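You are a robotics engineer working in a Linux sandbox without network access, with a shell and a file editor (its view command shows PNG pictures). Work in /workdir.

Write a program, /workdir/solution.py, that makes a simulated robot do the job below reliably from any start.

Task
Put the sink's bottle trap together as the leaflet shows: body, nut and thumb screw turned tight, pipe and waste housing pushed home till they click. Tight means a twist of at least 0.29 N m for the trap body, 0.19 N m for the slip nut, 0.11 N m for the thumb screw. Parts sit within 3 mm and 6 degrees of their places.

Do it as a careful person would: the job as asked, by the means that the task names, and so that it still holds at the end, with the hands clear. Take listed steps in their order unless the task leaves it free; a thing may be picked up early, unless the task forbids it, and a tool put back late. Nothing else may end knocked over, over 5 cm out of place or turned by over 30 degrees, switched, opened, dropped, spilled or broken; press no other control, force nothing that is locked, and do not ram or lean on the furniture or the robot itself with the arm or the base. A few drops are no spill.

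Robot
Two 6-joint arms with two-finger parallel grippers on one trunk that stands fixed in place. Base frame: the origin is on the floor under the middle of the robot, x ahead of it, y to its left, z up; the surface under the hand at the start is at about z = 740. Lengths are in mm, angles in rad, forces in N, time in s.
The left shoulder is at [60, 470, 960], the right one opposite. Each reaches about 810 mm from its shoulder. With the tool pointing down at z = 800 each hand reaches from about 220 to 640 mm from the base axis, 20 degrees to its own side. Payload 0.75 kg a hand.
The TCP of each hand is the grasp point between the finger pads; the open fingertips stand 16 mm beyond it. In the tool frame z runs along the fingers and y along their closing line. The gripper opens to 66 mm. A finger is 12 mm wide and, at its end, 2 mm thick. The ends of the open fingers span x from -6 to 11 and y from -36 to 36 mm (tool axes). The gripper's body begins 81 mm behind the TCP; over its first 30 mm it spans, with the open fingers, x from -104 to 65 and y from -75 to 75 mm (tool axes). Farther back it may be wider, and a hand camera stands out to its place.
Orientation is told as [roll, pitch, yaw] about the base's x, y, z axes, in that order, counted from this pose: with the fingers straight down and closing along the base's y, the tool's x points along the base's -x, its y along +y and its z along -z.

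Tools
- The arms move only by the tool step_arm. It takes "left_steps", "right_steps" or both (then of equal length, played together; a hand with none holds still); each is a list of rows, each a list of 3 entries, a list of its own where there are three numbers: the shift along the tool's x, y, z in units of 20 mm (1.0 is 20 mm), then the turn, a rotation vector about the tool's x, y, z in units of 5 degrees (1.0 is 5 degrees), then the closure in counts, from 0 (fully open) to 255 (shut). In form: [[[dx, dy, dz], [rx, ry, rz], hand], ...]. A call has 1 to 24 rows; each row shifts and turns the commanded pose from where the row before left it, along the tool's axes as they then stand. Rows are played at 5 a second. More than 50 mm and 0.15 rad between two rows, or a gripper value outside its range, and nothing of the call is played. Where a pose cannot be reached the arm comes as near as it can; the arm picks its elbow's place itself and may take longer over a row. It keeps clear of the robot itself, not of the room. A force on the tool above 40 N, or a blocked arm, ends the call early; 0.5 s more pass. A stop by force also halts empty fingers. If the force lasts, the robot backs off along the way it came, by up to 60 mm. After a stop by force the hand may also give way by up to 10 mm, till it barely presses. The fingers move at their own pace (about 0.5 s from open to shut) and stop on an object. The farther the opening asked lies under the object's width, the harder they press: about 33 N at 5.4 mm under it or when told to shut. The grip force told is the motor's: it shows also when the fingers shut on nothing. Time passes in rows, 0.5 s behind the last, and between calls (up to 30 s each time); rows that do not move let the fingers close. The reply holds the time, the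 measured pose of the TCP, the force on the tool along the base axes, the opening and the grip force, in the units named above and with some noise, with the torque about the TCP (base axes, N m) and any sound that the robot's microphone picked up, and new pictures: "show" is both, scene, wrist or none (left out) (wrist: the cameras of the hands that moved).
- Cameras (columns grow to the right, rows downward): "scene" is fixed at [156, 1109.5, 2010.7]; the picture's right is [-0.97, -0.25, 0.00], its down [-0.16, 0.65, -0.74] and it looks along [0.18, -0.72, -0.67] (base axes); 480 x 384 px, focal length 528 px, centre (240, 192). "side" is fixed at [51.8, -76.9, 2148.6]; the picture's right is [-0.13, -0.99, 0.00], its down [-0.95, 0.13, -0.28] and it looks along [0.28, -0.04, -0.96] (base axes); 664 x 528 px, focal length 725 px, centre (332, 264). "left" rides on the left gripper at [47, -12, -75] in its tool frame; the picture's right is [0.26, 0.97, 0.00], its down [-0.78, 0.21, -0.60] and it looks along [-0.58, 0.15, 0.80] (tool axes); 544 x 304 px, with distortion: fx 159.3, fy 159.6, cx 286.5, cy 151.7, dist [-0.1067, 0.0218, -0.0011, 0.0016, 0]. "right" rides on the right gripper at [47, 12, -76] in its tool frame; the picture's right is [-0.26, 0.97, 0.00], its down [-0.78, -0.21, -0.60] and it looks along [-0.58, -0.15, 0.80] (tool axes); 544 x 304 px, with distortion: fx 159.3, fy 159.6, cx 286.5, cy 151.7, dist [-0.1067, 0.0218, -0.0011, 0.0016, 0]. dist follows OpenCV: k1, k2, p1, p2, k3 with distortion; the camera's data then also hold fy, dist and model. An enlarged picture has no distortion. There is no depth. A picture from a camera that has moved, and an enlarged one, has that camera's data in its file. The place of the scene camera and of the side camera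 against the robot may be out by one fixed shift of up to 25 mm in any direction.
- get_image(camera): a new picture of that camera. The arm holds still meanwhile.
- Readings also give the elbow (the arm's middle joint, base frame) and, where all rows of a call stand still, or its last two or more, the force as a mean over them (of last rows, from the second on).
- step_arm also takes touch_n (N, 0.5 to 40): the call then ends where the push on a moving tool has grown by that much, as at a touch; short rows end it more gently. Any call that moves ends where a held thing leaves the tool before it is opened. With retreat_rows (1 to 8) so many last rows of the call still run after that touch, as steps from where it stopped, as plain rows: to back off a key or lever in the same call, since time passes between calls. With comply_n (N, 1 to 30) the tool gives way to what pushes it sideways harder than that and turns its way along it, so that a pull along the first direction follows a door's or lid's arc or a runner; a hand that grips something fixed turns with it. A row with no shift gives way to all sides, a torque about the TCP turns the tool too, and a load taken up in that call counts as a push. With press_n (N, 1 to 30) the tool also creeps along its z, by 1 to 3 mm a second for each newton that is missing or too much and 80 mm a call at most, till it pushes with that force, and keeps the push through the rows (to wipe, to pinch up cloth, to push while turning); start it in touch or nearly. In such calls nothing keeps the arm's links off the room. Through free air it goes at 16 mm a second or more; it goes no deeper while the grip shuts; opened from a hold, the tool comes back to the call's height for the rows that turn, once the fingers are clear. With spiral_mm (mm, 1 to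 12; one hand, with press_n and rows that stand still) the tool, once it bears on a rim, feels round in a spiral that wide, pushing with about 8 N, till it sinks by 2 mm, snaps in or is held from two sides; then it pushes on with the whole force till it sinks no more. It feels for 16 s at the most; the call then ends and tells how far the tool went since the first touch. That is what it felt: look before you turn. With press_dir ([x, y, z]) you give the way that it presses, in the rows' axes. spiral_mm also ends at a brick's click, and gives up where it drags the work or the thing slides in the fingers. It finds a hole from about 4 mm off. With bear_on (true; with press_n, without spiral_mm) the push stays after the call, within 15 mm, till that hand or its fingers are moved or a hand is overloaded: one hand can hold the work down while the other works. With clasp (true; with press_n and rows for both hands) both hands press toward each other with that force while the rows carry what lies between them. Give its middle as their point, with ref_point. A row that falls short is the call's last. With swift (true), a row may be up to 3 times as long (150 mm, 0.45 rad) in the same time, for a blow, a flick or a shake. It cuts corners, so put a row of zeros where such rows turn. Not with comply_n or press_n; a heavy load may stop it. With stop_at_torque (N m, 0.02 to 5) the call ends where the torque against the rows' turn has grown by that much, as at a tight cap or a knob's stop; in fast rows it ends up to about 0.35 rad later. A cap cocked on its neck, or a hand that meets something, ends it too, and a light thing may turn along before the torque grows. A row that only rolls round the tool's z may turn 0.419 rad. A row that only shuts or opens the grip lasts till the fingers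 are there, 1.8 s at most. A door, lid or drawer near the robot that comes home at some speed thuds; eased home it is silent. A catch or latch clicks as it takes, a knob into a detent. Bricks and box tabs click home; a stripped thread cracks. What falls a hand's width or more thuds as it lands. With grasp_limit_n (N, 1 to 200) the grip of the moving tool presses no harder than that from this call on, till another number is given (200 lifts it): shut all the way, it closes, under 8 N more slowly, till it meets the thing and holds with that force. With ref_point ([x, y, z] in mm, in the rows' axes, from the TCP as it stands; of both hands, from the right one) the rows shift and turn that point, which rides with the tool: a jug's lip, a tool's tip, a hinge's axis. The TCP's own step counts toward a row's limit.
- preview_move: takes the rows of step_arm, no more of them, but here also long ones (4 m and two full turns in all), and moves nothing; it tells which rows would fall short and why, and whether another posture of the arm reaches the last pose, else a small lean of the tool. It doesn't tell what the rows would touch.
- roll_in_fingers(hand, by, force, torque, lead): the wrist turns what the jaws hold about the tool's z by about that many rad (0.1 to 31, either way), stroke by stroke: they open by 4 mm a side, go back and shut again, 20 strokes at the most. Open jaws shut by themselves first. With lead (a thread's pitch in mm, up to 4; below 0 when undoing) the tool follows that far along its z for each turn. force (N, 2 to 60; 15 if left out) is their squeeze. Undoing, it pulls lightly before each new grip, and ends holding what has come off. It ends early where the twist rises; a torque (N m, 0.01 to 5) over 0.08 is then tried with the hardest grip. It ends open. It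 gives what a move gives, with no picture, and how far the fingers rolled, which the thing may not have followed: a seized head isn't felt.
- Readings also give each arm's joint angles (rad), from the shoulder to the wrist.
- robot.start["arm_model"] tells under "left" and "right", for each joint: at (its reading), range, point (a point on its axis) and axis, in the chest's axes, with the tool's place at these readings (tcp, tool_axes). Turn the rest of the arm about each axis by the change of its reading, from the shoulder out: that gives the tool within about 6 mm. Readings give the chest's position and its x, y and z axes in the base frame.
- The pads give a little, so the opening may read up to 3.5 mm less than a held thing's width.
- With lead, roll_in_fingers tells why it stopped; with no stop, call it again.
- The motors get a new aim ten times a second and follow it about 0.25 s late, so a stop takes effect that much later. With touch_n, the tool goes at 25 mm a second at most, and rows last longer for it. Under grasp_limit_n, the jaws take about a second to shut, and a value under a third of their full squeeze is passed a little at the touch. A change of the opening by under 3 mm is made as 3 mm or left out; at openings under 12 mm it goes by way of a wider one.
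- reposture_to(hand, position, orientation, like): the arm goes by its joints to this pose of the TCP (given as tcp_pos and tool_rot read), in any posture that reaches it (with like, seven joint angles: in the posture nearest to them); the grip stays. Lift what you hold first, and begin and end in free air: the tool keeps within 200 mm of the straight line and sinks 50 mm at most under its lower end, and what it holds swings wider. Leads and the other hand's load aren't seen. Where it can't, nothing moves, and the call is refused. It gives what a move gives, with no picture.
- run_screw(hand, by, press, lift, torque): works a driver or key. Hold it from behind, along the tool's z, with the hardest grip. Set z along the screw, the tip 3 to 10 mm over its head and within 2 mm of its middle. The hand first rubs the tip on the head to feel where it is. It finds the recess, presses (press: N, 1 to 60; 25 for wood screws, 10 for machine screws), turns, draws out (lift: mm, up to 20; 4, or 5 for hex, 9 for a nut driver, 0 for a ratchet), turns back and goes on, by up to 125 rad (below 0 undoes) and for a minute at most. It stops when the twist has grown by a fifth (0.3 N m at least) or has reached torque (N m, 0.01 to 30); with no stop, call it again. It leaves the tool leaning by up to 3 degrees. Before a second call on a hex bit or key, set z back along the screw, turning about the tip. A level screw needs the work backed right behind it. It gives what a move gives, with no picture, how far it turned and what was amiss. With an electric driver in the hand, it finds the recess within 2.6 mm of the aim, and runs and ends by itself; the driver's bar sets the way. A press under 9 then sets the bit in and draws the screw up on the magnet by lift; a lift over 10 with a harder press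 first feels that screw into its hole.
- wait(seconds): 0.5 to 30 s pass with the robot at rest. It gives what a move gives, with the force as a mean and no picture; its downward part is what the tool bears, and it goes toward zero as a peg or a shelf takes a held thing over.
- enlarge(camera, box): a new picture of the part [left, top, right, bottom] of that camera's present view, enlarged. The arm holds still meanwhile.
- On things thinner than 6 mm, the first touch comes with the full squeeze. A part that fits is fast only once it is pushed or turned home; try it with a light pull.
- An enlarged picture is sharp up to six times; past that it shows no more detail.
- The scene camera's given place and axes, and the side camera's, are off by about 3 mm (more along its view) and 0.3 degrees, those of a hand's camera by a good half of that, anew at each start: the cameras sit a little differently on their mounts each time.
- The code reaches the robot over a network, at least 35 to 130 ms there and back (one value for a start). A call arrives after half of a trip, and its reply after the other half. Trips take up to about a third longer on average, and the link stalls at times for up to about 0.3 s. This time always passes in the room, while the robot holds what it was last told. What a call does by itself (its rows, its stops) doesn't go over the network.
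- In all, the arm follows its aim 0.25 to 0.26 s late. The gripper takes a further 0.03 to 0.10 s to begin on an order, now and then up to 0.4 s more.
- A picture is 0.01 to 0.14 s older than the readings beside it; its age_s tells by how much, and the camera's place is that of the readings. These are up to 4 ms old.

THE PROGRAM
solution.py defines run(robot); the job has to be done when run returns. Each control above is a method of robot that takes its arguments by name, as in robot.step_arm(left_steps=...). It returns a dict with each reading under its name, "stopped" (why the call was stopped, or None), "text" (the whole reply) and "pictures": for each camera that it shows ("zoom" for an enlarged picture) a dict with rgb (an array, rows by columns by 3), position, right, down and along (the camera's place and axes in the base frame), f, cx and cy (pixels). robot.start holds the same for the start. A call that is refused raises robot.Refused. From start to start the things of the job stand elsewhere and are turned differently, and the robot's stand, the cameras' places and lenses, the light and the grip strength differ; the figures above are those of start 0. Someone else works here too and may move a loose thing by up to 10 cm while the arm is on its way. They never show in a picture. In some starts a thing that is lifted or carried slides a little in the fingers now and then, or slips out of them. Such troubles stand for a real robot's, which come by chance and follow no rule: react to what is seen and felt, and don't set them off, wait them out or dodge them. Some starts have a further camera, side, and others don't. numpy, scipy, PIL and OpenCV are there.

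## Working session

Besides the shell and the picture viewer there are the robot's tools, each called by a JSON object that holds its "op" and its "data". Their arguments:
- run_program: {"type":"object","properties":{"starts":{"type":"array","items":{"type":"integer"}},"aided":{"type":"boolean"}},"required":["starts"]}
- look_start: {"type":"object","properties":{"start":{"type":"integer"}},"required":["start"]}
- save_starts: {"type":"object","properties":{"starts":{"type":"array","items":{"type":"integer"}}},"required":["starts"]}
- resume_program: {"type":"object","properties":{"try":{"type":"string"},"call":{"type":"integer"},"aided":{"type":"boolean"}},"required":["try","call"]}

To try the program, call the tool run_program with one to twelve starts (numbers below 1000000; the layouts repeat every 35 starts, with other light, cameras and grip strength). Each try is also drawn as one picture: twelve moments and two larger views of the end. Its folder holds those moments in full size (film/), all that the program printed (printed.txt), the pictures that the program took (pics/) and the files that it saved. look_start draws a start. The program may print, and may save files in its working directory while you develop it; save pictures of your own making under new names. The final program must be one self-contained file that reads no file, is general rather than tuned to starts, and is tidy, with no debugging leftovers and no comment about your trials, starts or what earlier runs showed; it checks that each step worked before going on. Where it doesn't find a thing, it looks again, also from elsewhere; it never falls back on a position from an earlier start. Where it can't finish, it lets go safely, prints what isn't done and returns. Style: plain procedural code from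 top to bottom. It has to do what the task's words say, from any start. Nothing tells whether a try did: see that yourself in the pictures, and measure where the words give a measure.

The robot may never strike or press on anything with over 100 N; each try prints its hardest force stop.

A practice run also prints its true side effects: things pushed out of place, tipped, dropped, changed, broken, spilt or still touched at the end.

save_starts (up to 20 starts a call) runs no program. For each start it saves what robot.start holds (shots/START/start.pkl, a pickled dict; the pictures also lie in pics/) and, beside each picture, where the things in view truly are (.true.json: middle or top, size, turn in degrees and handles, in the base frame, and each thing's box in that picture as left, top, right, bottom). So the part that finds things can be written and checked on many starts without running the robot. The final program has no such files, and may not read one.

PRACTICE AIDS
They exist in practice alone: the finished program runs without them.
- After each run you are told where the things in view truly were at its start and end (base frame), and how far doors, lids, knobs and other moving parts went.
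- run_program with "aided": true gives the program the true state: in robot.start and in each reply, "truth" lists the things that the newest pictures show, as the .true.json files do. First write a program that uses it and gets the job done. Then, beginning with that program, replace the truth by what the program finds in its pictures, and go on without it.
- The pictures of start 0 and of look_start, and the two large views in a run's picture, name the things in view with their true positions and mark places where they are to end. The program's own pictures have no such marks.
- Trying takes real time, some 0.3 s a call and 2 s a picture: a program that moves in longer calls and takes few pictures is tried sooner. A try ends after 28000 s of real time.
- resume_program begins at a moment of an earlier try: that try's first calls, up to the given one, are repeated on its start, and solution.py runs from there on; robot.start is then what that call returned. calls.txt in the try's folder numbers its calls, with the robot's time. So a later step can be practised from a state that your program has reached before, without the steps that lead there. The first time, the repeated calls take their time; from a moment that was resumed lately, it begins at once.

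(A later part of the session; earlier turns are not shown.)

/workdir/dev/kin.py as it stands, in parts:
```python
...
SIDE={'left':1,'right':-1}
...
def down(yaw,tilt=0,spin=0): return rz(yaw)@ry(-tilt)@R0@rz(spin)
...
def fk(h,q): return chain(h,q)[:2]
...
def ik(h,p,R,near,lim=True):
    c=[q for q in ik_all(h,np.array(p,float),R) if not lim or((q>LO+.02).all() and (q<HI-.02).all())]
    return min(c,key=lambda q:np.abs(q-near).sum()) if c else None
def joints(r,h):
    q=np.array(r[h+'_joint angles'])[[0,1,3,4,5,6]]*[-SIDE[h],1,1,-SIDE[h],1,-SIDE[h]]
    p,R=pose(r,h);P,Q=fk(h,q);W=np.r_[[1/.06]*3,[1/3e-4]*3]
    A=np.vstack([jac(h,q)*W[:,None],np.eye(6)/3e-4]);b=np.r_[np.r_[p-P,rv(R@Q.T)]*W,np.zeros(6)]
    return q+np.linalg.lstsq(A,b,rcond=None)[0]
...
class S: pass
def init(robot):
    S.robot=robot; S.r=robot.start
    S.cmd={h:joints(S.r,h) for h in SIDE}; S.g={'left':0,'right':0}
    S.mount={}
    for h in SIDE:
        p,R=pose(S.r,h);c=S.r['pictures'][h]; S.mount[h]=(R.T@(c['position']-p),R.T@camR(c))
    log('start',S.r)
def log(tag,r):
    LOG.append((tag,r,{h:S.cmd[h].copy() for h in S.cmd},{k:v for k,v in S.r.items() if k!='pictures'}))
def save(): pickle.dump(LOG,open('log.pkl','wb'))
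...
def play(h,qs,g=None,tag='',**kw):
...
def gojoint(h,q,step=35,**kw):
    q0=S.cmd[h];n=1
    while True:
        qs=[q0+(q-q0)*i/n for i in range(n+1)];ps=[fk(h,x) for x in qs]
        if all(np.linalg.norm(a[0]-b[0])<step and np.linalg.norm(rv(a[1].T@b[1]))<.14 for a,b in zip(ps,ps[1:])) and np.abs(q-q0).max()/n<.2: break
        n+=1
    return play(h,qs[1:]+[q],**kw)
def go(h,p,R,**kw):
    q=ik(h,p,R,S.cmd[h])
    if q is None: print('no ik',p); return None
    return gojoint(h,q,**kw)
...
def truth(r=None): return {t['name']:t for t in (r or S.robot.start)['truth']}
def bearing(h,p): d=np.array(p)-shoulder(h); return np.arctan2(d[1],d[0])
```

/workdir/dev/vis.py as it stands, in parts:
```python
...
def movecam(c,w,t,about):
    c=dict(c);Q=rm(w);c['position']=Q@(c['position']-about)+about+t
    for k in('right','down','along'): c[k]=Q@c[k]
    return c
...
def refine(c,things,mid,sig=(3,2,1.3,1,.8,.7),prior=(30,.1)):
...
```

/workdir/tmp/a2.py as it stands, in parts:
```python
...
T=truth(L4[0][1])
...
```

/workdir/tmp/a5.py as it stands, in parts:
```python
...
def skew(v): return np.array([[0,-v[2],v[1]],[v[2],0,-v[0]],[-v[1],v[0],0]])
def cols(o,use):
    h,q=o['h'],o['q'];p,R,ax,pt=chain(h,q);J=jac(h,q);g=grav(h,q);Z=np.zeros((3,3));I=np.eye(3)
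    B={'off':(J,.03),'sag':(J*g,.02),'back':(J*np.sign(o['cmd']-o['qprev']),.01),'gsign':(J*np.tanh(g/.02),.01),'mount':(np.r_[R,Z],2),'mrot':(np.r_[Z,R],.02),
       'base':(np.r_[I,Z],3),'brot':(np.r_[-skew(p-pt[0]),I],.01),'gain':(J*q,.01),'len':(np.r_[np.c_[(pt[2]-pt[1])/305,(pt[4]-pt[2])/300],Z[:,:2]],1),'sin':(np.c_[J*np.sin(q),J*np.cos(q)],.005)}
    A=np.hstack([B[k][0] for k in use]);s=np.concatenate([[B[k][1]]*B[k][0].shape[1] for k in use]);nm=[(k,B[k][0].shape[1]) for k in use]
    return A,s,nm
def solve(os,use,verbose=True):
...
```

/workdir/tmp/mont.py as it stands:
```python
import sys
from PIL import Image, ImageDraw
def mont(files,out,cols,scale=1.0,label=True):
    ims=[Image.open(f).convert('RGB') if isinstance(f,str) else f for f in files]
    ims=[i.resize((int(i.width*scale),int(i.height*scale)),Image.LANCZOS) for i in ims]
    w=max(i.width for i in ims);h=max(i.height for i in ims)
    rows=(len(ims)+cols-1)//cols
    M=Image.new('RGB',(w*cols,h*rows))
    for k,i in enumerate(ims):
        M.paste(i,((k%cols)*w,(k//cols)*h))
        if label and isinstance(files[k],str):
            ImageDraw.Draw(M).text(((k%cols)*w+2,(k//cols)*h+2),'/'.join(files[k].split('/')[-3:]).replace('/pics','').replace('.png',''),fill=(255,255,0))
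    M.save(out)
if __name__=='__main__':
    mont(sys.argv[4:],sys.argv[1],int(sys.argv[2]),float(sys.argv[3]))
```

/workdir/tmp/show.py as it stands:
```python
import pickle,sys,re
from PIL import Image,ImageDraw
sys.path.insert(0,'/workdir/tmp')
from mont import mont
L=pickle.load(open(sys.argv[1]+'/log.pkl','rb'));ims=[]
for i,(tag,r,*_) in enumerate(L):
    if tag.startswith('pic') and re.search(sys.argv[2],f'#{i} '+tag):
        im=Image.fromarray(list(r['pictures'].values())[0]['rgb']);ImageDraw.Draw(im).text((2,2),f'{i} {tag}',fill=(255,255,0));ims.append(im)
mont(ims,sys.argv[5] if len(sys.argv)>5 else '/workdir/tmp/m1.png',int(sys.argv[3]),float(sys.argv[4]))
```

```bash
cd /workdir; cat > tmp/a6.py <<'EOF'
from a5 import *
obs=pickle.load(open('tmp/obs2.pkl','rb'))
for h in SIDE:
  os=[o for o in obs if o['h']==h]
  for use in (['off','mount','mrot','base','brot'],['off','mount','mrot','base','brot','sag'],['off','mount','mrot','base','brot','sag','back'],['off','mount','mrot','base','brot','sag','gsign'],['off','mount','mrot','base','brot','sag','gain']):
    x,e=solve(os,use,False);n=len(x);x=np.r_[x,np.zeros(6)]
    for s in(2,1.5,1,.8,.8):
        sg=np.r_[cols(os[0],use)[1],[.3]*6];H=np.diag(sg**-2.);g=-H@x;lat=[]
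        for o in os:
            A=cols(o,use)[0];d=A@x[:n];c=movecam(L5[o['i']][1]['pictures']['zoom'],d[3:],d[:3],o['p'])
            for j,(nm,p,R) in enumerate(o['ths']):
                p=p+x[n+3*j:n+3*j+3];c3,I=refine(c,[(nm,p,R)],p,sig=(s,),prior=(3,1e-5));t=c3['position']-c['position']
                M=np.zeros((3,n+6));M[:,:n]=A[:3]-skew(p-o['p'])@A[3:];M[:,n+3*j:n+3*j+3]=-np.eye(3)
                W=np.linalg.inv(np.linalg.inv(I['H'][:3,:3])*4+np.eye(3)*.1**2);W/=1+t@W@t/12;H+=M.T@W@M;g+=M.T@W@t
                ray=p-c['position'];ray/=np.linalg.norm(ray);lat.append((np.linalg.norm(t-ray*(t@ray)),t@ray))
        x+=np.linalg.solve(H,g)
    lat=np.array(lat);print(h,use[5:],'lat med/max',np.median(lat[:,0]).round(2),lat[:,0].max().round(2),'depth',[(np.median(lat[j::2,1]).round(2),lat[j::2,1].std().round(2)) for j in(0,1)]);i=0;sd=np.sqrt(np.diag(np.linalg.inv(H)))
    print('   ',end='')
    for k,m in cols(os[0],use)[2]: print(k,(x[i:i+m]*(1 if k in('mount','base','len') else 1000)).round(1),end=' ');i+=m
    print()
EOF
time python3 tmp/a6.py
```

```text
left [] lat med/max 0.19 0.49 depth [(np.float64(-0.08), np.float64(0.88)), (np.float64(0.06), np.float64(0.82))]
   off [ 14.8  -7.8  10.5 -46.1 -11.7 -17.7] mount [ 0.7  0.7 -0.5] mrot [-1.7  1.  -7.9] base [-0.9  1.1  1.3] brot [ 6.2 -3.1  1.6] 
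left ['sag'] lat med/max 0.18 0.44 depth [(np.float64(-0.16), np.float64(0.84)), (np.float64(0.04), np.float64(0.81))]
   off [ 14.9 -16.3  12.4 -46.1 -10.6 -17.6] mount [ 0.8  0.7 -1. ] mrot [-1.6  1.1 -7.8] base [-0.7  0.7  0.4] brot [10.2  0.   1.7] sag [ 0.   0.2 -0.2 -4.2 -3.3  2.4] 
left ['sag', 'back'] lat med/max 0.17 0.48 depth [(np.float64(-0.1), np.float64(0.86)), (np.float64(0.15), np.float64(0.82))]
   off [ 15.1 -16.2  15.  -46.1 -10.8 -17.5] mount [ 0.7  0.7 -1. ] mrot [-2.   1.6 -7.8] base [-0.7  0.6  0.5] brot [ 9.4 -0.4  1.7] sag [ 0.   0.3 -0.9 -3.3 -2.4  5. ] back [ 0.1 -0.1 -0.2 -0.   0.   0.2] 
left ['sag', 'gsign'] lat med/max 0.18 0.45 depth [(np.float64(-0.15), np.float64(0.83)), (np.float64(0.11), np.float64(0.78))]
   off [ 14.3 -10.6   8.  -46.1 -10.6 -18.6] mount [ 0.8  0.8 -1.4] mrot [-1.4  1.  -8.3] base [-0.3  0.8  0.6] brot [ 8.7 -1.6  1.6] sag [ 0.   0.1  0.7 -1.8 -4.3 -3.8] gsign [ 0.  -1.2  0.9 -0.7 -0.1  0.5] 
left ['sag', 'gain'] lat med/max 0.18 0.4 depth [(np.float64(-0.25), np.float64(0.91)), (np.float64(0.12), np.float64(0.84))]
   off [ 13.2  -8.9  10.6 -46.3 -11.6 -16.6] mount [ 0.8  0.7 -2.1] mrot [-1.7  1.2 -7.4] base [-1.   0.2  0.7] brot [ 8.1 -0.7  1.5] sag [ 0.   0.   0.4 -3.5 -1.1  5.7] gain [-3.4 -0.8 -1.2 -0.8  0.3  0.2] 
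right [] lat med/max 0.18 0.43 depth [(np.float64(0.49), np.float64(1.02)), (np.float64(-0.22), np.float64(0.76))]
   off [-6.6  5.3  7.1 26.2  4.6 26.8] mount [ 1.5  1.1 -2.6] mrot [-2.9 -1.1 11.9] base [3.3 0.6 1.2] brot [-4.5 -8.3 -0.7] 
right ['sag'] lat med/max 0.2 0.44 depth [(np.float64(0.49), np.float64(1.04)), (np.float64(-0.19), np.float64(0.71))]
   off [-4.6 14.8  4.  26.2  4.3 28.7] mount [ 1.5  1.  -2.6] mrot [-3.3 -1.4 12.7] base [ 3.4 -0.4  1.9] brot [ -2.7 -11.5  -0.5] sag [ 0.  -0.4  0.2  1.7  0.4 14.1] 
right ['sag', 'back'] lat med/max 0.2 0.45 depth [(np.float64(0.44), np.float64(1.02)), (np.float64(-0.18), np.float64(0.68))]
   off [-4.2 15.   3.3 26.3  4.3 29.1] mount [ 1.5  1.  -2.6] mrot [-3.3 -1.4 12.9] base [ 3.4 -0.6  1.9] brot [ -2.9 -11.8  -0.5] sag [ 0.  -0.4  0.3  1.6  0.6 11.7] back [-0.1 -0.4 -0.2 -0.1 -0.1 -0.4] 
right ['sag', 'gsign'] lat med/max 0.19 0.45 depth [(np.float64(0.48), np.float64(1.04)), (np.float64(-0.2), np.float64(0.69))]
   off [-4.3 15.9  2.5 26.2  4.1 28.9] mount [ 1.5  1.  -2.5] mrot [-3.5 -1.4 12.9] base [ 3.4 -0.6  2.1] brot [ -1.9 -12.7  -0.5] sag [ 0.  -0.6  0.5  3.1  2.  10.3] gsign [ 0.   1.8  0.3 -0.2 -0.2  0.3] 
right ['sag', 'gain'] lat med/max 0.19 0.43 depth [(np.float64(0.41), np.float64(1.05)), (np.float64(-0.19), np.float64(0.78))]
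   off [-4.  18.4  1.7 26.3  4.9 27.9] mount [ 1.5  1.  -3. ] mrot [-3.2 -1.3 12.4] base [ 2.8 -0.3  2. ] brot [ -4.2 -10.2  -0.4] sag [ 0.  -1.1  1.   0.9 -1.8  5.1] gain [-2.4  1.6 -0.9  0.7 -1.1 -0.2] 
real	0m36.456s
user	0m34.475s
sys	0m2.159s
```

```bash
cd /workdir
cat dev/kin.py > solution.py; cat >> solution.py <<'EOF'
def rep(h,tag=''): pass
def run(robot):
    init(robot); T=truth(); b=np.array(T['trap board']['centre'])
    rs=np.random.RandomState(0)
    try:
        park={h:np.array([SIDE[h]*.3,-.2,1.7,0,1.64,0]) for h in SIDE}
        for h in SIDE: gojoint(h,park[h])
        for h in SIDE:
            q=ik(h,[380,60*SIDE[h],900],down(-.8*SIDE[h]),park[h]); gojoint(h,q,tag='settle')
            for i in range(3): play(h,[q],tag='settle')
            for d in [1]*12+[-1]*16:
                play(h,[S.cmd[h]+d*.004]*2,tag='stair')
            for name,A,n in(('d1',[.015,.03,.03,.03,.02,.02],20),('d2',[.015,.03,.03,.03,.02,.02],10),('d3',[.025,.05,.05,.05,.03,.03],22)):
                for k in range(6):
                    qt=q+rs.randn(6)*.01
                    if name=='d2': qs=[qt+np.array(A)*(1-i/n)*(-1)**i for i in range(n) for _ in(0,1)]
                    else: qs=[qt+np.array(A)*(1-i/n)*(-1)**i*[1,1,-1,1,1,1] for i in range(n)]
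                    if name=='d2': qs=[qt+(x-qt)*[1,1,-1,1,1,1] for x in qs]
                    play(h,qs+[qt,qt],tag=name)
            p=np.array([b[0]-130,b[1]+SIDE[h]*170,800]);R=down(bearing(h,p))
            go(h,p,R,g=255,tag='press')
            for z in list(range(780,752,-2))+list(range(752,782,4)):
                p[2]=z;play(h,[ik(h,p,R,S.cmd[h])]*2,tag='press')
                if S.r['stopped']: break
            p[2]=950;go(h,p,R);gojoint(h,park[h])
    finally: save()
EOF
cat > tmp/a7.py <<'EOF'
import sys,pickle; sys.path[:0]=['dev','tmp']
from kin import *
np.set_printoptions(precision=1,suppress=True,linewidth=220)
for d in sys.argv[1:]:
  L=pickle.load(open(d+'/log.pkl','rb'))
  for h in SIDE:
    for t in('settle','stair','d1','d2','d3','press'):
        X=[(cmd[h],joints(r,h),r) for tag,r,cmd,_ in L if tag==f'move {h} {t}']
        lag=np.array([(c-q)*1000 for c,q,r in X])
        if t[0]=='d': print(h,t,'mean',lag.mean(0),'sd',lag.std(0))
        else:
            print(h,t)
            for row in lag.T if t!='settle' else [lag.T.ravel()]: print('  ',' '.join(f'{v:3.0f}' for v in row))
        if t=='press':
            print('  zc',np.array([fk(h,c)[0][2] for c,q,r in X])-760);print('  z ',np.array([r[h+'_tcp_pos'][2] for c,q,r in X])-760);print('  Fz',np.array([r[h+'_force'][2] for c,q,r in X]),X[0][1])
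EOF
```

```text
(no output)
```

{"op": "run_program", "data": {"starts": [0,14], "aided": true}}

```text
start 0: the program crashed; ended at 101 s after 47 calls; force stops 0; side effects: none; picture: runs/006_start0/film.png
truly, at the start (base frame, mm): trap bowl middle [441.0, -137.0, 773.0], turned -108.0 degrees; bowl seal middle [396.0, -16.0, 763.0], turned -90.0 degrees; pipe washer middle [396.0, 74.0, 765.0], turned -90.0 degrees; waste gasket middle [397.0, -276.0, 764.0], turned -90.0 degrees; waste strainer middle [350.0, -445.0, 758.0], turned -138.0 degrees; trap body middle [540.0, -26.0, 777.0], turned 26.0 degrees; slip nut middle [563.0, 165.0, 761.0], turned 123.0 degrees; inlet pipe middle [547.0, -156.0, 770.0], turned 149.0 degrees; waste housing middle [552.0, -381.0, 771.0], turned 104.0 degrees; thumb screw middle [532.0, -473.0, 764.0], turned -20.0 degrees; trap board middle [456.0, -146.0, 754.0], turned -90.0 degrees
truly, at the end (base frame, mm): trap bowl middle [441.0, -137.0, 773.0], turned -108.0 degrees; bowl seal middle [396.0, -16.0, 763.0], turned -90.0 degrees; pipe washer middle [396.0, 74.0, 765.0], turned -90.0 degrees; waste gasket middle [397.0, -276.0, 764.0], turned -90.0 degrees; waste strainer middle [350.0, -445.0, 758.0], turned -138.0 degrees; trap body middle [540.0, -26.0, 777.0], turned 26.0 degrees; slip nut middle [563.0, 165.0, 761.0], turned 123.0 degrees; inlet pipe middle [547.0, -156.0, 770.0], turned 149.0 degrees; waste housing middle [552.0, -381.0, 771.0], turned 104.0 degrees; thumb screw middle [532.0, -473.0, 764.0], turned -20.0 degrees; trap board middle [456.0, -146.0, 754.0], turned -90.0 degrees; trap leaflet middle [819.0, 33.0, 873.0], turned -102.0 degrees
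Traceback (most recent call last):
  File "solution.py", line 121, in run
    play(h,qs+[qt,qt],tag=name)
    ~~~~^^^^^^^^^^^^^^^^^^^^^^^
  File "solution.py", line 72, in play
    S.r=S.robot.step_arm(**{h+'_steps':rows[k:k+24]},**kw)
        ~~~~~~~~~~~~~~~~^^^^^^^^^^^^^^^^^^^^^^^^^^^^^^^^^^
Refused: row 2 steps farther than a row can; nothing moved

start 14: the program crashed; ended at 103 s after 47 calls; force stops 0; side effects: none; picture: runs/006_start14/film.png
truly, at the start (base frame, mm): trap bowl middle [436.0, 74.0, 773.0], turned 145.0 degrees; bowl seal middle [389.0, 157.0, 763.0], turned -89.0 degrees; pipe washer middle [387.0, 247.0, 765.0], turned -89.0 degrees; waste gasket middle [393.0, -103.0, 764.0], turned -89.0 degrees; waste strainer middle [530.0, -307.0, 758.0], turned -57.0 degrees; trap body middle [541.0, 152.0, 777.0], turned 120.0 degrees; slip nut middle [516.0, 298.0, 761.0], turned -53.0 degrees; inlet pipe middle [528.0, -18.0, 770.0], turned 106.0 degrees; waste housing middle [501.0, -193.0, 771.0], turned 48.0 degrees; thumb screw middle [329.0, -250.0, 764.0], turned 21.0 degrees; trap board middle [451.0, 28.0, 754.0], turned -89.0 degrees
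truly, at the end (base frame, mm): trap bowl middle [436.0, 74.0, 773.0], turned 145.0 degrees; bowl seal middle [389.0, 157.0, 763.0], turned -89.0 degrees; pipe washer middle [387.0, 247.0, 765.0], turned -89.0 degrees; waste gasket middle [393.0, -103.0, 764.0], turned -89.0 degrees; waste strainer middle [530.0, -307.0, 758.0], turned -57.0 degrees; trap body middle [541.0, 152.0, 777.0], turned 120.0 degrees; slip nut middle [516.0, 298.0, 761.0], turned -53.0 degrees; inlet pipe middle [528.0, -18.0, 770.0], turned 106.0 degrees; waste housing middle [501.0, -193.0, 771.0], turned 48.0 degrees; thumb screw middle [329.0, -250.0, 764.0], turned 21.0 degrees; trap board middle [451.0, 28.0, 754.0], turned -89.0 degrees
Traceback (most recent call last):
  File "solution.py", line 121, in run
    play(h,qs+[qt,qt],tag=name)
    ~~~~^^^^^^^^^^^^^^^^^^^^^^^
  File "solution.py", line 72, in play
    S.r=S.robot.step_arm(**{h+'_steps':rows[k:k+24]},**kw)
        ~~~~~~~~~~~~~~~~^^^^^^^^^^^^^^^^^^^^^^^^^^^^^^^^^^
Refused: row 2 steps farther than a row can; nothing moved
```

```bash
cd /workdir; python3 tmp/a7.py $(ls -d runs/* | tail -2)
```

```text
left settle
     1   1   1   1  17  17  16  11 -21 -21 -20 -13   2   2   2   2   8   8   9   1  -1  -1  -1  -1
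left stair
     5   4   5   5   8   4   4   5   3   5   2   4   0  -4  -3  -3  -2  -3  -6  -4  -4  -3  -4  -6  -3  -5  -3  -2
    13  11  13   5   8  10   7   8   5   9  10   9   1  -3  -7 -11 -15 -18 -21 -17 -21 -22 -21 -24 -21 -23 -24 -16
    -9  -5  -4  -0   4   6   1   5   7   4   6   9   5   1  -1  -5  -2  -6  -3  -7  -6  -3  -2  -1  -3  -1  -2  -2
     1   1   2  -1  -1   3   1   2   4   3   0   3  -1  -3  -1  -4  -5  -4   2  -1  -1  -5  -2   2  -2   1  -3  -1
     1   3  10   1   5   2  -4  -3  -4   4   3   6   2  -3   3   5  -2  -3  -3   4  -3  -2  -3  -5  -4  -6  -5   5
     3   4   5   4   9   5   4   7   5   8  -3  -2  -3  -7  -7  -7   0  -2  -6  -5  -7  -6  -9  -3  -2  -4  -2  -3
left d1 mean [-0.1 -7.7  4.3 -1.  -1.3 -1.2] sd [0.6 1.5 3.5 2.1 3.8 1.3]
left d2 mean [ 0.3 -8.6  3.6 -1.6 -1.7 -1.6] sd [1.3 2.9 4.9 2.1 3.2 1.5]
left d3 mean nan sd nan
left press
  zc []
  z  []/workdir/tmp/a7.py:10: RuntimeWarning: Mean of empty slice.
  if t[0]=='d': print(h,t,'mean',lag.mean(0),'sd',lag.std(0))
numpy/_core/_methods.py:144: RuntimeWarning: invalid value encountered in scalar divide
  ret = ret.dtype.type(ret / rcount)
numpy/_core/_methods.py:222: RuntimeWarning: Degrees of freedom <= 0 for slice
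  ret = _var(a, axis=axis, dtype=dtype, out=out, ddof=ddof,
numpy/_core/_methods.py:180: RuntimeWarning: invalid value encountered in divide
  arrmean = um.true_divide(arrmean, div, out=arrmean,
numpy/_core/_methods.py:214: RuntimeWarning: invalid value encountered in scalar divide
  ret = ret.dtype.type(ret / rcount)
Traceback (most recent call last):
  File "/workdir/tmp/a7.py", line 15, in <module>
    print('  zc',np.array([fk(h,c)[0][2] for c,q,r in X])-760);print('  z ',np.array([r[h+'_tcp_pos'][2] for c,q,r in X])-760);print('  Fz',np.array([r[h+'_force'][2] for c,q,r in X]),X[0][1])
                                                                                                                                                                                        ~^^^
IndexError: list index out of range
```

```bash
cd /workdir; sed -i "s/('d3',\[.025,.05,.05,.05,.03,.03\],22)/('d3',[.02,.04,.04,.03,.02,.02],46)/" solution.py; sed -i 's/for i in range(3): play(h,\[q\],tag/for i in range(9): play(h,[q],tag/' solution.py
python3 - <<'EOF'
s=open('tmp/a7.py').read()
s=s.replace("lag.std(0))","lag.std(0),'cart sd',np.array([fk(h,c)[0]-fk(h,q)[0] for c,q,r in X]).std(0))").replace("lag.T if t!='settle' else [lag.T.ravel()]","lag.T if t!='settle' else lag.T[[1,2,4]]")
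open('tmp/a7.py','w').write(s)
EOF
```

```text
(no output)
```

{"op": "run_program", "data": {"starts": [14], "aided": true}}

```text
start 14: the program crashed; ended at 242 s after 128 calls; force stops 0; side effects: none; picture: runs/007_start14/film.png
truly, at the start (base frame, mm): trap bowl middle [436.0, 74.0, 773.0], turned 145.0 degrees; bowl seal middle [389.0, 157.0, 763.0], turned -89.0 degrees; pipe washer middle [387.0, 247.0, 765.0], turned -89.0 degrees; waste gasket middle [393.0, -103.0, 764.0], turned -89.0 degrees; waste strainer middle [530.0, -307.0, 758.0], turned -57.0 degrees; trap body middle [541.0, 152.0, 777.0], turned 120.0 degrees; slip nut middle [516.0, 298.0, 761.0], turned -53.0 degrees; inlet pipe middle [528.0, -18.0, 770.0], turned 106.0 degrees; waste housing middle [501.0, -193.0, 771.0], turned 48.0 degrees; thumb screw middle [329.0, -250.0, 764.0], turned 21.0 degrees; trap board middle [451.0, 28.0, 754.0], turned -89.0 degrees
truly, at the end (base frame, mm): trap bowl middle [436.0, 73.0, 773.0], turned 145.0 degrees; bowl seal middle [389.0, 157.0, 763.0], turned -89.0 degrees; pipe washer middle [387.0, 247.0, 765.0], turned -89.0 degrees; waste gasket middle [393.0, -103.0, 764.0], turned -89.0 degrees; waste strainer middle [530.0, -307.0, 758.0], turned -57.0 degrees; trap body middle [541.0, 152.0, 777.0], turned 120.0 degrees; slip nut middle [516.0, 298.0, 761.0], turned -53.0 degrees; inlet pipe middle [528.0, -18.0, 770.0], turned 106.0 degrees; waste housing middle [501.0, -194.0, 771.0], turned 48.0 degrees; thumb screw middle [329.0, -251.0, 764.0], turned 21.0 degrees; trap board middle [451.0, 28.0, 754.0], turned -89.0 degrees
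Traceback (most recent call last):
  File "solution.py", line 121, in run
    play(h,qs+[qt,qt],tag=name)
    ~~~~^^^^^^^^^^^^^^^^^^^^^^^
  File "solution.py", line 72, in play
    S.r=S.robot.step_arm(**{h+'_steps':rows[k:k+24]},**kw)
        ~~~~~~~~~~~~~~~~^^^^^^^^^^^^^^^^^^^^^^^^^^^^^^^^^^
Refused: row 1 steps farther than a row can; nothing moved
```

```bash
cd /workdir; python3 tmp/a7.py $(ls -d runs/* | tail -1)
```

```text
left settle
     1   1  -0  -0  -0  -0  -0  -1  -1  -1
     1   1   3   3   3   3   3   4   4   4
    -8  -8  -8  -8  -8  -8  -7  -7  -7  -7
left stair
     4   4   2   5   2   6   3   5   1   5   0   3  -1  -5  -7  -8  -4  -3  -6  -7  -5  -3  -7  -4  -6  -4  -5  -4
     2   1   4   5   3   4   1   2   3   4   3   4  -0  -4  -9 -12 -16 -19 -23 -26 -28 -26 -25 -28 -28 -29 -27 -28
     8  11  10  10  12  11  14  14  13  11  12  11   6   6   3   5   7   3   6   3   6   8   3   6   6   7   5   6
    -3  -4   0  -3   1  -3   2  -2   2  -1   4  -1  -4  -2  -1   1  -0  -4  -3  -2  -1  -5  -0  -5  -6  -5  -5  -6
     1  -6  -0  -1  -1   0  -2  -1   1   1   0   2  -5  -6  -3  -6  -8  -2  -8  -6 -10  -9  -5  -7  -9 -11  -6  -9
     5   5   4   7   5   7   4   6   3   7   4   1  -3  -2  -3  -6  -1  -1  -3  -6  -5  -2  -7  -2  -5  -4  -8   1
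left d1 mean [ -0.9 -14.7   8.7  -1.5  -4.    0.7] sd [0.5 1.3 1.9 1.9 1.6 1.2] cart sd [0.4 0.6 1. ]
left d2 mean [ -1.  -12.8  11.3  -4.4  -6.7   0.8] sd [1.1 1.9 1.4 1.9 3.8 1.9] cart sd [0.6 0.6 0.9]
left d3 mean [-0.9 -7.1  6.4 -2.9 -3.3 -0. ] sd [0.8 1.8 4.8 1.  2.9 0.5] cart sd [0.8 0.6 0.9]
left press
     3   1   1   1   1   0   1   0   0  -0  -0  -0  -0  -0  -0  -0  -0  -0  -0  -0  -0  -1  -1
   -11   9   6   8   7   8   8   8   8  10  16  21  26  32  37  42  31  21  10  -0 -10 -16 -15
     5   8   9   9   8   8   8   8   8   8   7   7   7   7   7   7   7   7   7   7   6   5   4
    -5  -1  -1  -1  -1  -0  -0  -0  -0  -0  -0  -0  -0  -0  -0  -0  -0  -0  -0   0   0   1   1
     3  -3  -3  -3  -1  -3  -3  -3  -4  -5  -9 -15 -19 -23 -28 -34 -23 -13  -2   2   3   4   3
     6   3   3   3   2   2   2   2   2   2   2   2   2   2   2   2   2   2   2   2   2   1   1
  zc [40. 20. 18. 16. 14. 12. 10.  8.  6.  4.  2.  0. -2. -4. -6. -8. -4.  0.  4.  8. 12. 16. 20.]
  z  [37.1 24.9 22.2 20.5 18.3 16.7 14.4 12.6 10.7  9.3  9.3  9.2  9.2  9.2  9.2  9.1  9.1  9.2  9.2  9.2  9.4 11.  15.2]
  Fz [-4.4  2.4  2.8  2.2  2.6  2.9  2.8  3.3  2.3  6.4 10.9 15.  19.3 25.4 29.2 32.7 26.5 17.3 10.2  0.8 -3.8 -5.1 -5.2] [-0.8  0.4  2.   0.   0.8 -0. ]
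right settle
     1   1   1   1   1   1   1   1   0   1
     0   0   0   1   1   1   1   1   2   2
    -5  -5  -4  -4  -4  -4  -4  -4  -4  -4
right stair
     6   7   5   7   3   5   7   6   6   6   5   9   4  -0  -4  -4  -5  -5  -4  -5  -5  -4  -6  -4  -8  -6  -5  -6
     4   4   2   3   1   1   3   2   5   5   3   4  -1  -5  -9 -13 -17 -21 -23 -21 -21 -23 -20 -22 -25 -21 -22 -25
     5   9  13  14  14  12  12   7   7   8   8   9   4   1  -4  -2  -2  -1  -1  -5  -8   1  -3  -4   1  -0  -0   1
     4   1   5   2   6   6   4   2   2   6   4   1   4   5   4  -0  -2   1  -1  -1  -2  -4  -1  -3   3   1  -2  -0
     4   0  -3   1  -2  -3  -1  -4   2   2  -2   3  -2  -2  -1  -6  -2  -2  -4  -1  -2  -7  -3  -2  -8  -2   2  -8
     8  10   6  10   2   4   6   5   6   3   1   6  -0  -4  -6  -6  -6  -6  -4  -3  -2  -2  -3  -2  -6  -3  -1  -1
right d1 mean nan sd nan cart sd nan
right d2 mean nan sd nan cart sd nan
right d3 mean nan sd nan cart sd nan
right press
  zc []
  z  []/workdir/tmp/a7.py:10: RuntimeWarning: Mean of empty slice.
  if t[0]=='d': print(h,t,'mean',lag.mean(0),'sd',lag.std(0),'cart sd',np.array([fk(h,c)[0]-fk(h,q)[0] for c,q,r in X]).std(0))
numpy/_core/_methods.py:144: RuntimeWarning: invalid value encountered in scalar divide
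  ret = ret.dtype.type(ret / rcount)
numpy/_core/_methods.py:222: RuntimeWarning: Degrees of freedom <= 0 for slice
  ret = _var(a, axis=axis, dtype=dtype, out=out, ddof=ddof,
numpy/_core/_methods.py:180: RuntimeWarning: invalid value encountered in divide
  arrmean = um.true_divide(arrmean, div, out=arrmean,
numpy/_core/_methods.py:214: RuntimeWarning: invalid value encountered in scalar divide
  ret = ret.dtype.type(ret / rcount)
Traceback (most recent call last):
  File "/workdir/tmp/a7.py", line 15, in <module>
    print('  zc',np.array([fk(h,c)[0][2] for c,q,r in X])-760);print('  z ',np.array([r[h+'_tcp_pos'][2] for c,q,r in X])-760);print('  Fz',np.array([r[h+'_force'][2] for c,q,r in X]),X[0][1])
                                                                                                                                                                                        ~^^^
IndexError: list index out of range
```

```bash
cd /workdir; cat dev/kin.py > solution.py; cat >> solution.py <<'EOF'
def rep(h,tag=''): pass
def run(robot):
    init(robot); h='right'; t0=time.time()
    try:
        q=ik(h,[400,-200,900],down(.6),S.cmd[h]); gojoint(h,q); play(h,[q]*5)
        for j in (0,3,4,2):
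            for d in [1]*18+[-1]*18:
                play(h,[S.cmd[h]+d*.0012*np.eye(6)[j]],tag=f'j{j}')
        print(time.time()-t0,S.r['time']);t0=time.time()
        for i in range(4): play(h,[S.cmd[h]]*24)
        print(time.time()-t0,S.r['time'])
    finally: save()
EOF
cat > tmp/a8.py <<'EOF'
import sys,pickle; sys.path[:0]=['dev','tmp']
from kin import *
for d in sys.argv[1:]:
  L=pickle.load(open(d+'/log.pkl','rb'));h='right'
  for j in(0,3,4,2):
    X=[(cmd[h],joints(r,h),r) for tag,r,cmd,_ in L if tag==f'move {h} j{j}']
    print(j,'lag',' '.join(f'{(c-q)[j]*1000:4.1f}' for c,q,r in X));print(j,'pos',' '.join(f'{(q-X[0][1])[j]*1000:4.1f}' for c,q,r in X),(np.ptp([q for c,q,r in X],axis=0)*1000).round(1))
EOF
```

```text
(no output)
```

{"op": "run_program", "data": {"starts": [0,14,9]}}

```text
start 0: the program ran to its end; ended at 137 s after 150 calls; force stops 0; side effects: none; picture: runs/008_start0/film.png
truly, at the start (base frame, mm): trap bowl middle [441.0, -137.0, 773.0], turned -108.0 degrees; bowl seal middle [396.0, -16.0, 763.0], turned -90.0 degrees; pipe washer middle [396.0, 74.0, 765.0], turned -90.0 degrees; waste gasket middle [397.0, -276.0, 764.0], turned -90.0 degrees; waste strainer middle [350.0, -445.0, 758.0], turned -138.0 degrees; trap body middle [540.0, -26.0, 777.0], turned 26.0 degrees; slip nut middle [563.0, 165.0, 761.0], turned 123.0 degrees; inlet pipe middle [547.0, -156.0, 770.0], turned 149.0 degrees; waste housing middle [552.0, -381.0, 771.0], turned 104.0 degrees; thumb screw middle [532.0, -473.0, 764.0], turned -20.0 degrees; trap board middle [456.0, -146.0, 754.0], turned -90.0 degrees
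truly, at the end (base frame, mm): trap bowl middle [441.0, -137.0, 773.0], turned -108.0 degrees; bowl seal middle [396.0, -16.0, 763.0], turned -90.0 degrees; pipe washer middle [396.0, 74.0, 765.0], turned -90.0 degrees; waste gasket middle [397.0, -276.0, 764.0], turned -90.0 degrees; waste strainer middle [350.0, -445.0, 758.0], turned -138.0 degrees; trap body middle [540.0, -26.0, 777.0], turned 26.0 degrees; slip nut middle [563.0, 165.0, 761.0], turned 123.0 degrees; inlet pipe middle [547.0, -156.0, 770.0], turned 149.0 degrees; waste housing middle [552.0, -381.0, 771.0], turned 104.0 degrees; thumb screw middle [532.0, -473.0, 764.0], turned -20.0 degrees; trap board middle [456.0, -146.0, 754.0], turned -90.0 degrees
86.08001470565796 115.6
13.475948572158813 137.1

start 14: the program ran to its end; ended at 139 s after 150 calls; force stops 0; side effects: none; picture: runs/008_start14/film.png
truly, at the start (base frame, mm): trap bowl middle [436.0, 74.0, 773.0], turned 145.0 degrees; bowl seal middle [389.0, 157.0, 763.0], turned -89.0 degrees; pipe washer middle [387.0, 247.0, 765.0], turned -89.0 degrees; waste gasket middle [393.0, -103.0, 764.0], turned -89.0 degrees; waste strainer middle [530.0, -307.0, 758.0], turned -57.0 degrees; trap body middle [541.0, 152.0, 777.0], turned 120.0 degrees; slip nut middle [516.0, 298.0, 761.0], turned -53.0 degrees; inlet pipe middle [528.0, -18.0, 770.0], turned 106.0 degrees; waste housing middle [501.0, -193.0, 771.0], turned 48.0 degrees; thumb screw middle [329.0, -250.0, 764.0], turned 21.0 degrees; trap board middle [451.0, 28.0, 754.0], turned -89.0 degrees
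truly, at the end (base frame, mm): trap bowl middle [436.0, 74.0, 773.0], turned 145.0 degrees; bowl seal middle [389.0, 157.0, 763.0], turned -89.0 degrees; pipe washer middle [387.0, 247.0, 765.0], turned -89.0 degrees; waste gasket middle [393.0, -103.0, 764.0], turned -89.0 degrees; waste strainer middle [530.0, -307.0, 758.0], turned -57.0 degrees; trap body middle [541.0, 152.0, 777.0], turned 120.0 degrees; slip nut middle [516.0, 298.0, 761.0], turned -53.0 degrees; inlet pipe middle [528.0, -18.0, 770.0], turned 106.0 degrees; waste housing middle [501.0, -193.0, 771.0], turned 48.0 degrees; thumb screw middle [329.0, -250.0, 764.0], turned 21.0 degrees; trap board middle [451.0, 28.0, 754.0], turned -89.0 degrees
85.56154036521912 117.0
14.023360967636108 138.6

start 9: the program ran to its end; ended at 139 s after 150 calls; force stops 0; side effects: none; picture: runs/008_start9/film.png
truly, at the start (base frame, mm): trap bowl middle [404.0, 60.0, 773.0], turned -103.0 degrees; bowl seal middle [387.0, 145.0, 763.0], turned -91.0 degrees; pipe washer middle [388.0, 235.0, 765.0], turned -91.0 degrees; waste gasket middle [383.0, -115.0, 764.0], turned -91.0 degrees; waste strainer middle [305.0, -215.0, 758.0], turned -53.0 degrees; trap body middle [571.0, 198.0, 777.0], turned -66.0 degrees; slip nut middle [453.0, 276.0, 761.0], turned -175.0 degrees; inlet pipe middle [579.0, -92.0, 770.0], turned 13.0 degrees; waste housing middle [463.0, -226.0, 771.0], turned -19.0 degrees; thumb screw middle [503.0, -311.0, 764.0], turned 114.0 degrees; trap board middle [445.0, 14.0, 754.0], turned -91.0 degrees
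truly, at the end (base frame, mm): trap bowl middle [404.0, 60.0, 773.0], turned -103.0 degrees; bowl seal middle [387.0, 145.0, 763.0], turned -91.0 degrees; pipe washer middle [388.0, 235.0, 765.0], turned -91.0 degrees; waste gasket middle [383.0, -115.0, 764.0], turned -91.0 degrees; waste strainer middle [305.0, -215.0, 758.0], turned -53.0 degrees; trap body middle [571.0, 198.0, 777.0], turned -66.0 degrees; slip nut middle [453.0, 276.0, 761.0], turned -175.0 degrees; inlet pipe middle [579.0, -92.0, 770.0], turned 13.0 degrees; waste housing middle [463.0, -226.0, 771.0], turned -19.0 degrees; thumb screw middle [503.0, -311.0, 764.0], turned 114.0 degrees; trap board middle [445.0, 14.0, 754.0], turned -91.0 degrees
89.45496654510498 117.1
13.346727132797241 138.7
```

```bash
cd /workdir; python3 tmp/a8.py $(ls -d runs/* | tail -3)
```

```text
0 lag -2.5 -1.2 -0.2  1.0  2.1  3.1  4.1  5.2  6.9  7.8  8.2  6.7  7.6  6.0  5.6  6.8  7.3  6.8  5.1  3.9  2.7  1.1 -0.1 -1.3 -2.5 -3.7 -4.8 -4.0 -5.1 -5.4 -6.5 -6.0 -5.7 -6.5 -7.1 -7.5
0 pos  0.0 -0.0  0.1  0.1  0.2  0.5  0.6  0.7  0.2  0.5  1.3  4.0  4.4  7.1  8.8  8.8  9.4 11.2 11.6 11.6 11.6 12.0 12.1 12.1 12.1 12.1 11.9 10.0  9.9  9.0  8.8  7.1  5.6  5.3  4.6  3.8 [12.1  1.8  5.   3.6 12.7 12.4]
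3 lag  9.5 10.6 11.8 13.0 14.3  8.9 10.1 11.5 12.7 13.9 15.1  8.8 10.0 11.3 12.5 13.7 15.0  9.8  7.8  6.5  5.4  4.2 10.0  8.8  7.6  6.5  5.3  4.1  2.9  1.8 10.9  9.7  8.5  7.3  6.1  4.9
3 pos  0.0  0.0  0.0  0.0 -0.0  6.5  6.5  6.3  6.3  6.3  6.3 13.8 13.8 13.8 13.7 13.7 13.7 20.1 20.8 20.9 20.9 20.9 13.9 13.8 13.8 13.8 13.8 13.8 13.7 13.7  3.4  3.4  3.4  3.3  3.3  3.3 [ 5.8  1.3  2.4 20.9  6.5  1.6]
4 lag -3.4 -2.2 -1.8 -0.6 -2.4 -1.8 -0.6 -3.3 -2.7 -1.6 -4.6 -3.5 -2.2 -2.9 -1.7 -0.5  0.7  1.9  0.6 -0.5 -1.7 -2.9 -4.1 -5.8 -7.2 -5.2 -6.4 -7.6 -8.8 -10.1 -7.5 -8.7 -9.9 -11.1 -12.4 -12.8
4 pos  0.0  0.0  0.8  0.8  3.7  4.3  4.3  8.3  8.9  9.0 13.1 13.2 13.2 15.1 15.1 15.1 15.1 15.1 15.1 15.1 15.0 15.0 15.0 15.6 15.8 12.6 12.6 12.6 12.6 12.7  8.9  8.9  8.8  8.9  8.9  8.1 [ 1.2  1.7  3.3  4.4 15.8  0.7]
2 lag  8.4  9.5 10.7 10.1 10.5  7.4  8.4  5.6  4.8  5.7  7.0  7.9  9.0 10.2  9.6  7.5  7.3  8.4  6.9  5.9  5.0  3.9  2.4  1.5  0.6  2.1  1.9  1.5  0.9 -0.3 -1.1 -2.6 -3.0 -3.6 -1.7  1.0
2 pos  0.0  0.1  0.1  1.9  2.7  7.1  7.2 11.2 13.2 13.5 13.4 13.7 13.8 13.8 15.6 18.9 20.3 20.4 20.7 20.5 20.2 20.1 20.4 20.1 19.8 17.1 16.1 15.3 14.7 14.7 14.4 14.6 13.8 13.2 10.2  6.2 [ 0.7  2.2 20.7  5.1 15.2  2.5]
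0 lag -2.6 -1.3 -0.3  0.9  2.0  3.4  4.4  5.8  7.0  8.1  8.4  8.6  9.0  8.6  8.6  9.7  9.5  9.5  8.3  7.0  5.8  4.3  3.1  1.9  0.4 -0.4 -1.6 -2.7 -3.9 -5.0 -6.1 -7.2 -5.6 -6.6 -6.0 -7.1
0 pos  0.0 -0.0  0.1  0.1  0.2  0.0  0.3 -0.0  0.0  0.1  1.0  2.1  2.8  4.5  5.7  5.8  7.1  8.3  8.4  8.5  8.5  8.8  8.8  8.8  9.0  8.6  8.6  8.5  8.5  8.4  8.3  8.2  5.4  5.3  3.5  3.3 [ 9.   5.1  5.8  6.5  9.  12.6]
3 lag -7.5 -6.2 -4.8 -3.9 -2.6 -1.1 -4.9 -3.7 -2.4 -1.2 -5.9 -4.7 -3.5 -2.2 -0.9  0.3 -4.3 -3.1 -4.3 -5.4 -6.6 -7.7 -8.9 -10.3 -11.4 -12.6 -4.6 -4.8 -6.0 -7.1 -8.4 -9.7 -10.9 -12.1 -13.2 -4.3
3 pos  0.0 -0.2 -0.3 -0.0 -0.1 -0.4  4.6  4.5  4.5  4.5 10.4 10.4 10.4 10.3 10.2 10.2 16.0 15.9 15.9 15.9 15.9 15.8 15.8 16.0 15.9 15.9  6.6  5.7  5.7  5.6  5.6  5.8  5.7  5.7  5.7 -4.5 [ 4.5  1.1  2.6 20.5 11.5  2.6]
4 lag -4.2 -3.1 -1.4  1.3  2.5  3.7  7.0  8.2  8.8 -3.3 -2.3 -1.1  0.1  1.3  2.5  3.7  5.0  4.2  3.1  0.8 -0.4 -1.7 -1.2 -2.4 -4.1 -5.3 -6.4 -7.6 -9.1  1.9  2.5  0.6 -0.5 -1.7 -2.8 -4.1
4 pos  0.0  0.1 -0.4 -1.9 -1.9 -1.9 -4.0 -4.0 -3.4 10.0 10.1 10.2 10.2 10.2 10.2 10.1 10.0 12.0 12.0 13.1 13.1 13.1 11.4 11.4 11.9 11.9 11.9 11.9 12.2 -0.1 -1.9 -1.2 -1.2 -1.2 -1.3 -1.3 [ 1.8  1.9  2.7  7.  17.1  3.6]
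2 lag  2.7  3.9  4.8  5.9  6.3  5.2  2.4  2.4  1.5  2.5  3.4  3.2  4.2  5.4  3.9  4.4  4.5  5.4  3.9  2.5  1.2  0.2 -1.2 -2.1 -2.7 -3.3 -4.4 -5.3 -4.0 -4.3 -5.1 -6.1 -4.6 -5.6 -4.1 -4.0
2 pos  0.0  0.0  0.3  0.4  1.2  3.5  7.5  8.7 10.8 11.0 11.3 12.7 12.9 12.9 15.6 16.3 17.4 17.7 18.0 18.2 18.3 18.1 18.3 18.0 17.4 16.8 16.7 16.4 13.9 13.0 12.6 12.4  9.7  9.4  6.8  5.5 [ 0.4  1.5 18.3  5.4 12.5  5.7]
0 lag  2.6  3.7  4.8  5.7  6.9  6.5  4.2  5.4  6.3  7.5  8.8 10.0 10.9 10.4 10.2  8.7  9.8  7.4  6.0  4.7  3.4  2.1  0.9 -0.3 -1.4 -2.7 -3.5 -1.3 -2.0 -3.2 -3.2 -4.4 -5.5 -4.8 -5.9 -5.6
0 pos  0.0  0.1  0.3  0.6  0.6  2.1  5.7  5.7  5.9  6.0  5.8  5.8  6.2  7.8  9.2 11.9 12.1 15.6 15.8 15.9 16.0 16.1 16.1 16.1 16.0 16.1 15.7 12.4 11.8 11.8 10.6 10.6 10.5  8.6  8.5  7.1 [16.1  4.2  2.1  6.1 10.2  5.9]
3 lag -7.4 -6.2 -4.1 -2.9 -1.7 -0.3  0.7 -8.2 -7.0 -5.7 -4.4 -3.2 -2.0 -0.8  0.4  1.6 -7.2 -6.0 -7.2 -9.4 -10.1 -11.3 -12.5 -6.9 -8.0 -9.2 -10.4 -6.5 -5.7 -6.8 -8.0 -9.2 -10.4 -4.4 -5.5 -6.6
3 pos  0.0 -0.0 -0.9 -1.0 -1.0 -1.2 -0.9  9.1  9.1  9.0  9.0  9.0  8.9  8.9  9.0  8.9 19.0 19.0 18.9 19.9 19.4 19.5 19.4 12.6 12.5 12.6 12.5  7.5  5.4  5.4  5.4  5.4  5.4 -1.9 -2.0 -2.0 [ 4.7  3.5  4.3 21.9  9.3  2.5]
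4 lag  2.0  4.6  7.0  8.2  2.8  3.8  5.0  6.5  7.6 -2.9  0.4  1.6  2.7  4.1  5.2  6.4  0.9  2.1  0.8  0.4 -0.9 -2.1 -3.1 -2.6 -3.7 -5.5 -6.8  4.6  3.5 -1.1 -2.3 -3.5 -4.7 -6.0 -8.9  3.2
4 pos  0.0 -1.4 -2.6 -2.6  4.1  4.2  4.2  3.9  4.0 15.7 13.6 13.6 13.7 13.5 13.6 13.6 20.3 20.3 20.4 19.7 19.7 19.7 19.5 17.8 17.7 18.3 18.4  5.8  5.7  9.1  9.1  9.1  9.1  9.2 10.9 -2.3 [ 0.8  1.5  2.9  4.9 22.9  1. ]
2 lag  1.5  1.9  0.5  0.6  1.6  3.3  4.6  5.7  7.0  2.5  3.2  0.9  1.8 -0.0  1.5  2.6  3.3  3.5  2.0  0.7 -0.7 -1.4 -2.4 -1.7 -2.8 -3.8 -5.0 -5.4 -6.2 -3.3 -3.4 -4.0 -5.1 -6.0 -2.9 -3.0
2 pos  0.0  0.8  3.5  4.6  4.7  4.2  4.1  4.2  4.2  9.8 10.4 13.8 14.1 17.2 16.8 16.9 17.5 18.5 18.8 18.9 19.0 18.5 18.3 16.5 16.3 16.2 16.1 15.3 14.9 10.9  9.8  9.2  9.0  8.7  4.4  3.3 [ 1.2  1.1 19.   4.4 14.2  1.1]
```

```bash
cd /workdir; cat > tmp/a9.py <<'EOF'
import sys,pickle; sys.path[:0]=['dev','tmp']
from kin import *
from PIL import Image,ImageDraw
im=Image.new('RGB',(1800,900),'white');D=ImageDraw.Draw(im)
for n,d in enumerate(sys.argv[1:]):
  L=pickle.load(open(d+'/log.pkl','rb'));h='right'
  C=np.array([cmd[h] for tag,r,cmd,_ in L[1:]]);Q=np.array([joints(r,h) for tag,r,cmd,_ in L[1:]])
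  for j in range(6):
    for X,col in((C,'red'),(Q,'blue')):
      D.line([(n*600+i*3.9,j*150+100-(x[j]-C[0,j])*3000) for i,x in enumerate(X)],fill=col)
im.save('tmp/m1.png')
EOF
python3 tmp/a9.py $(ls -d runs/* | tail -3)
```

```text
(no output)
```

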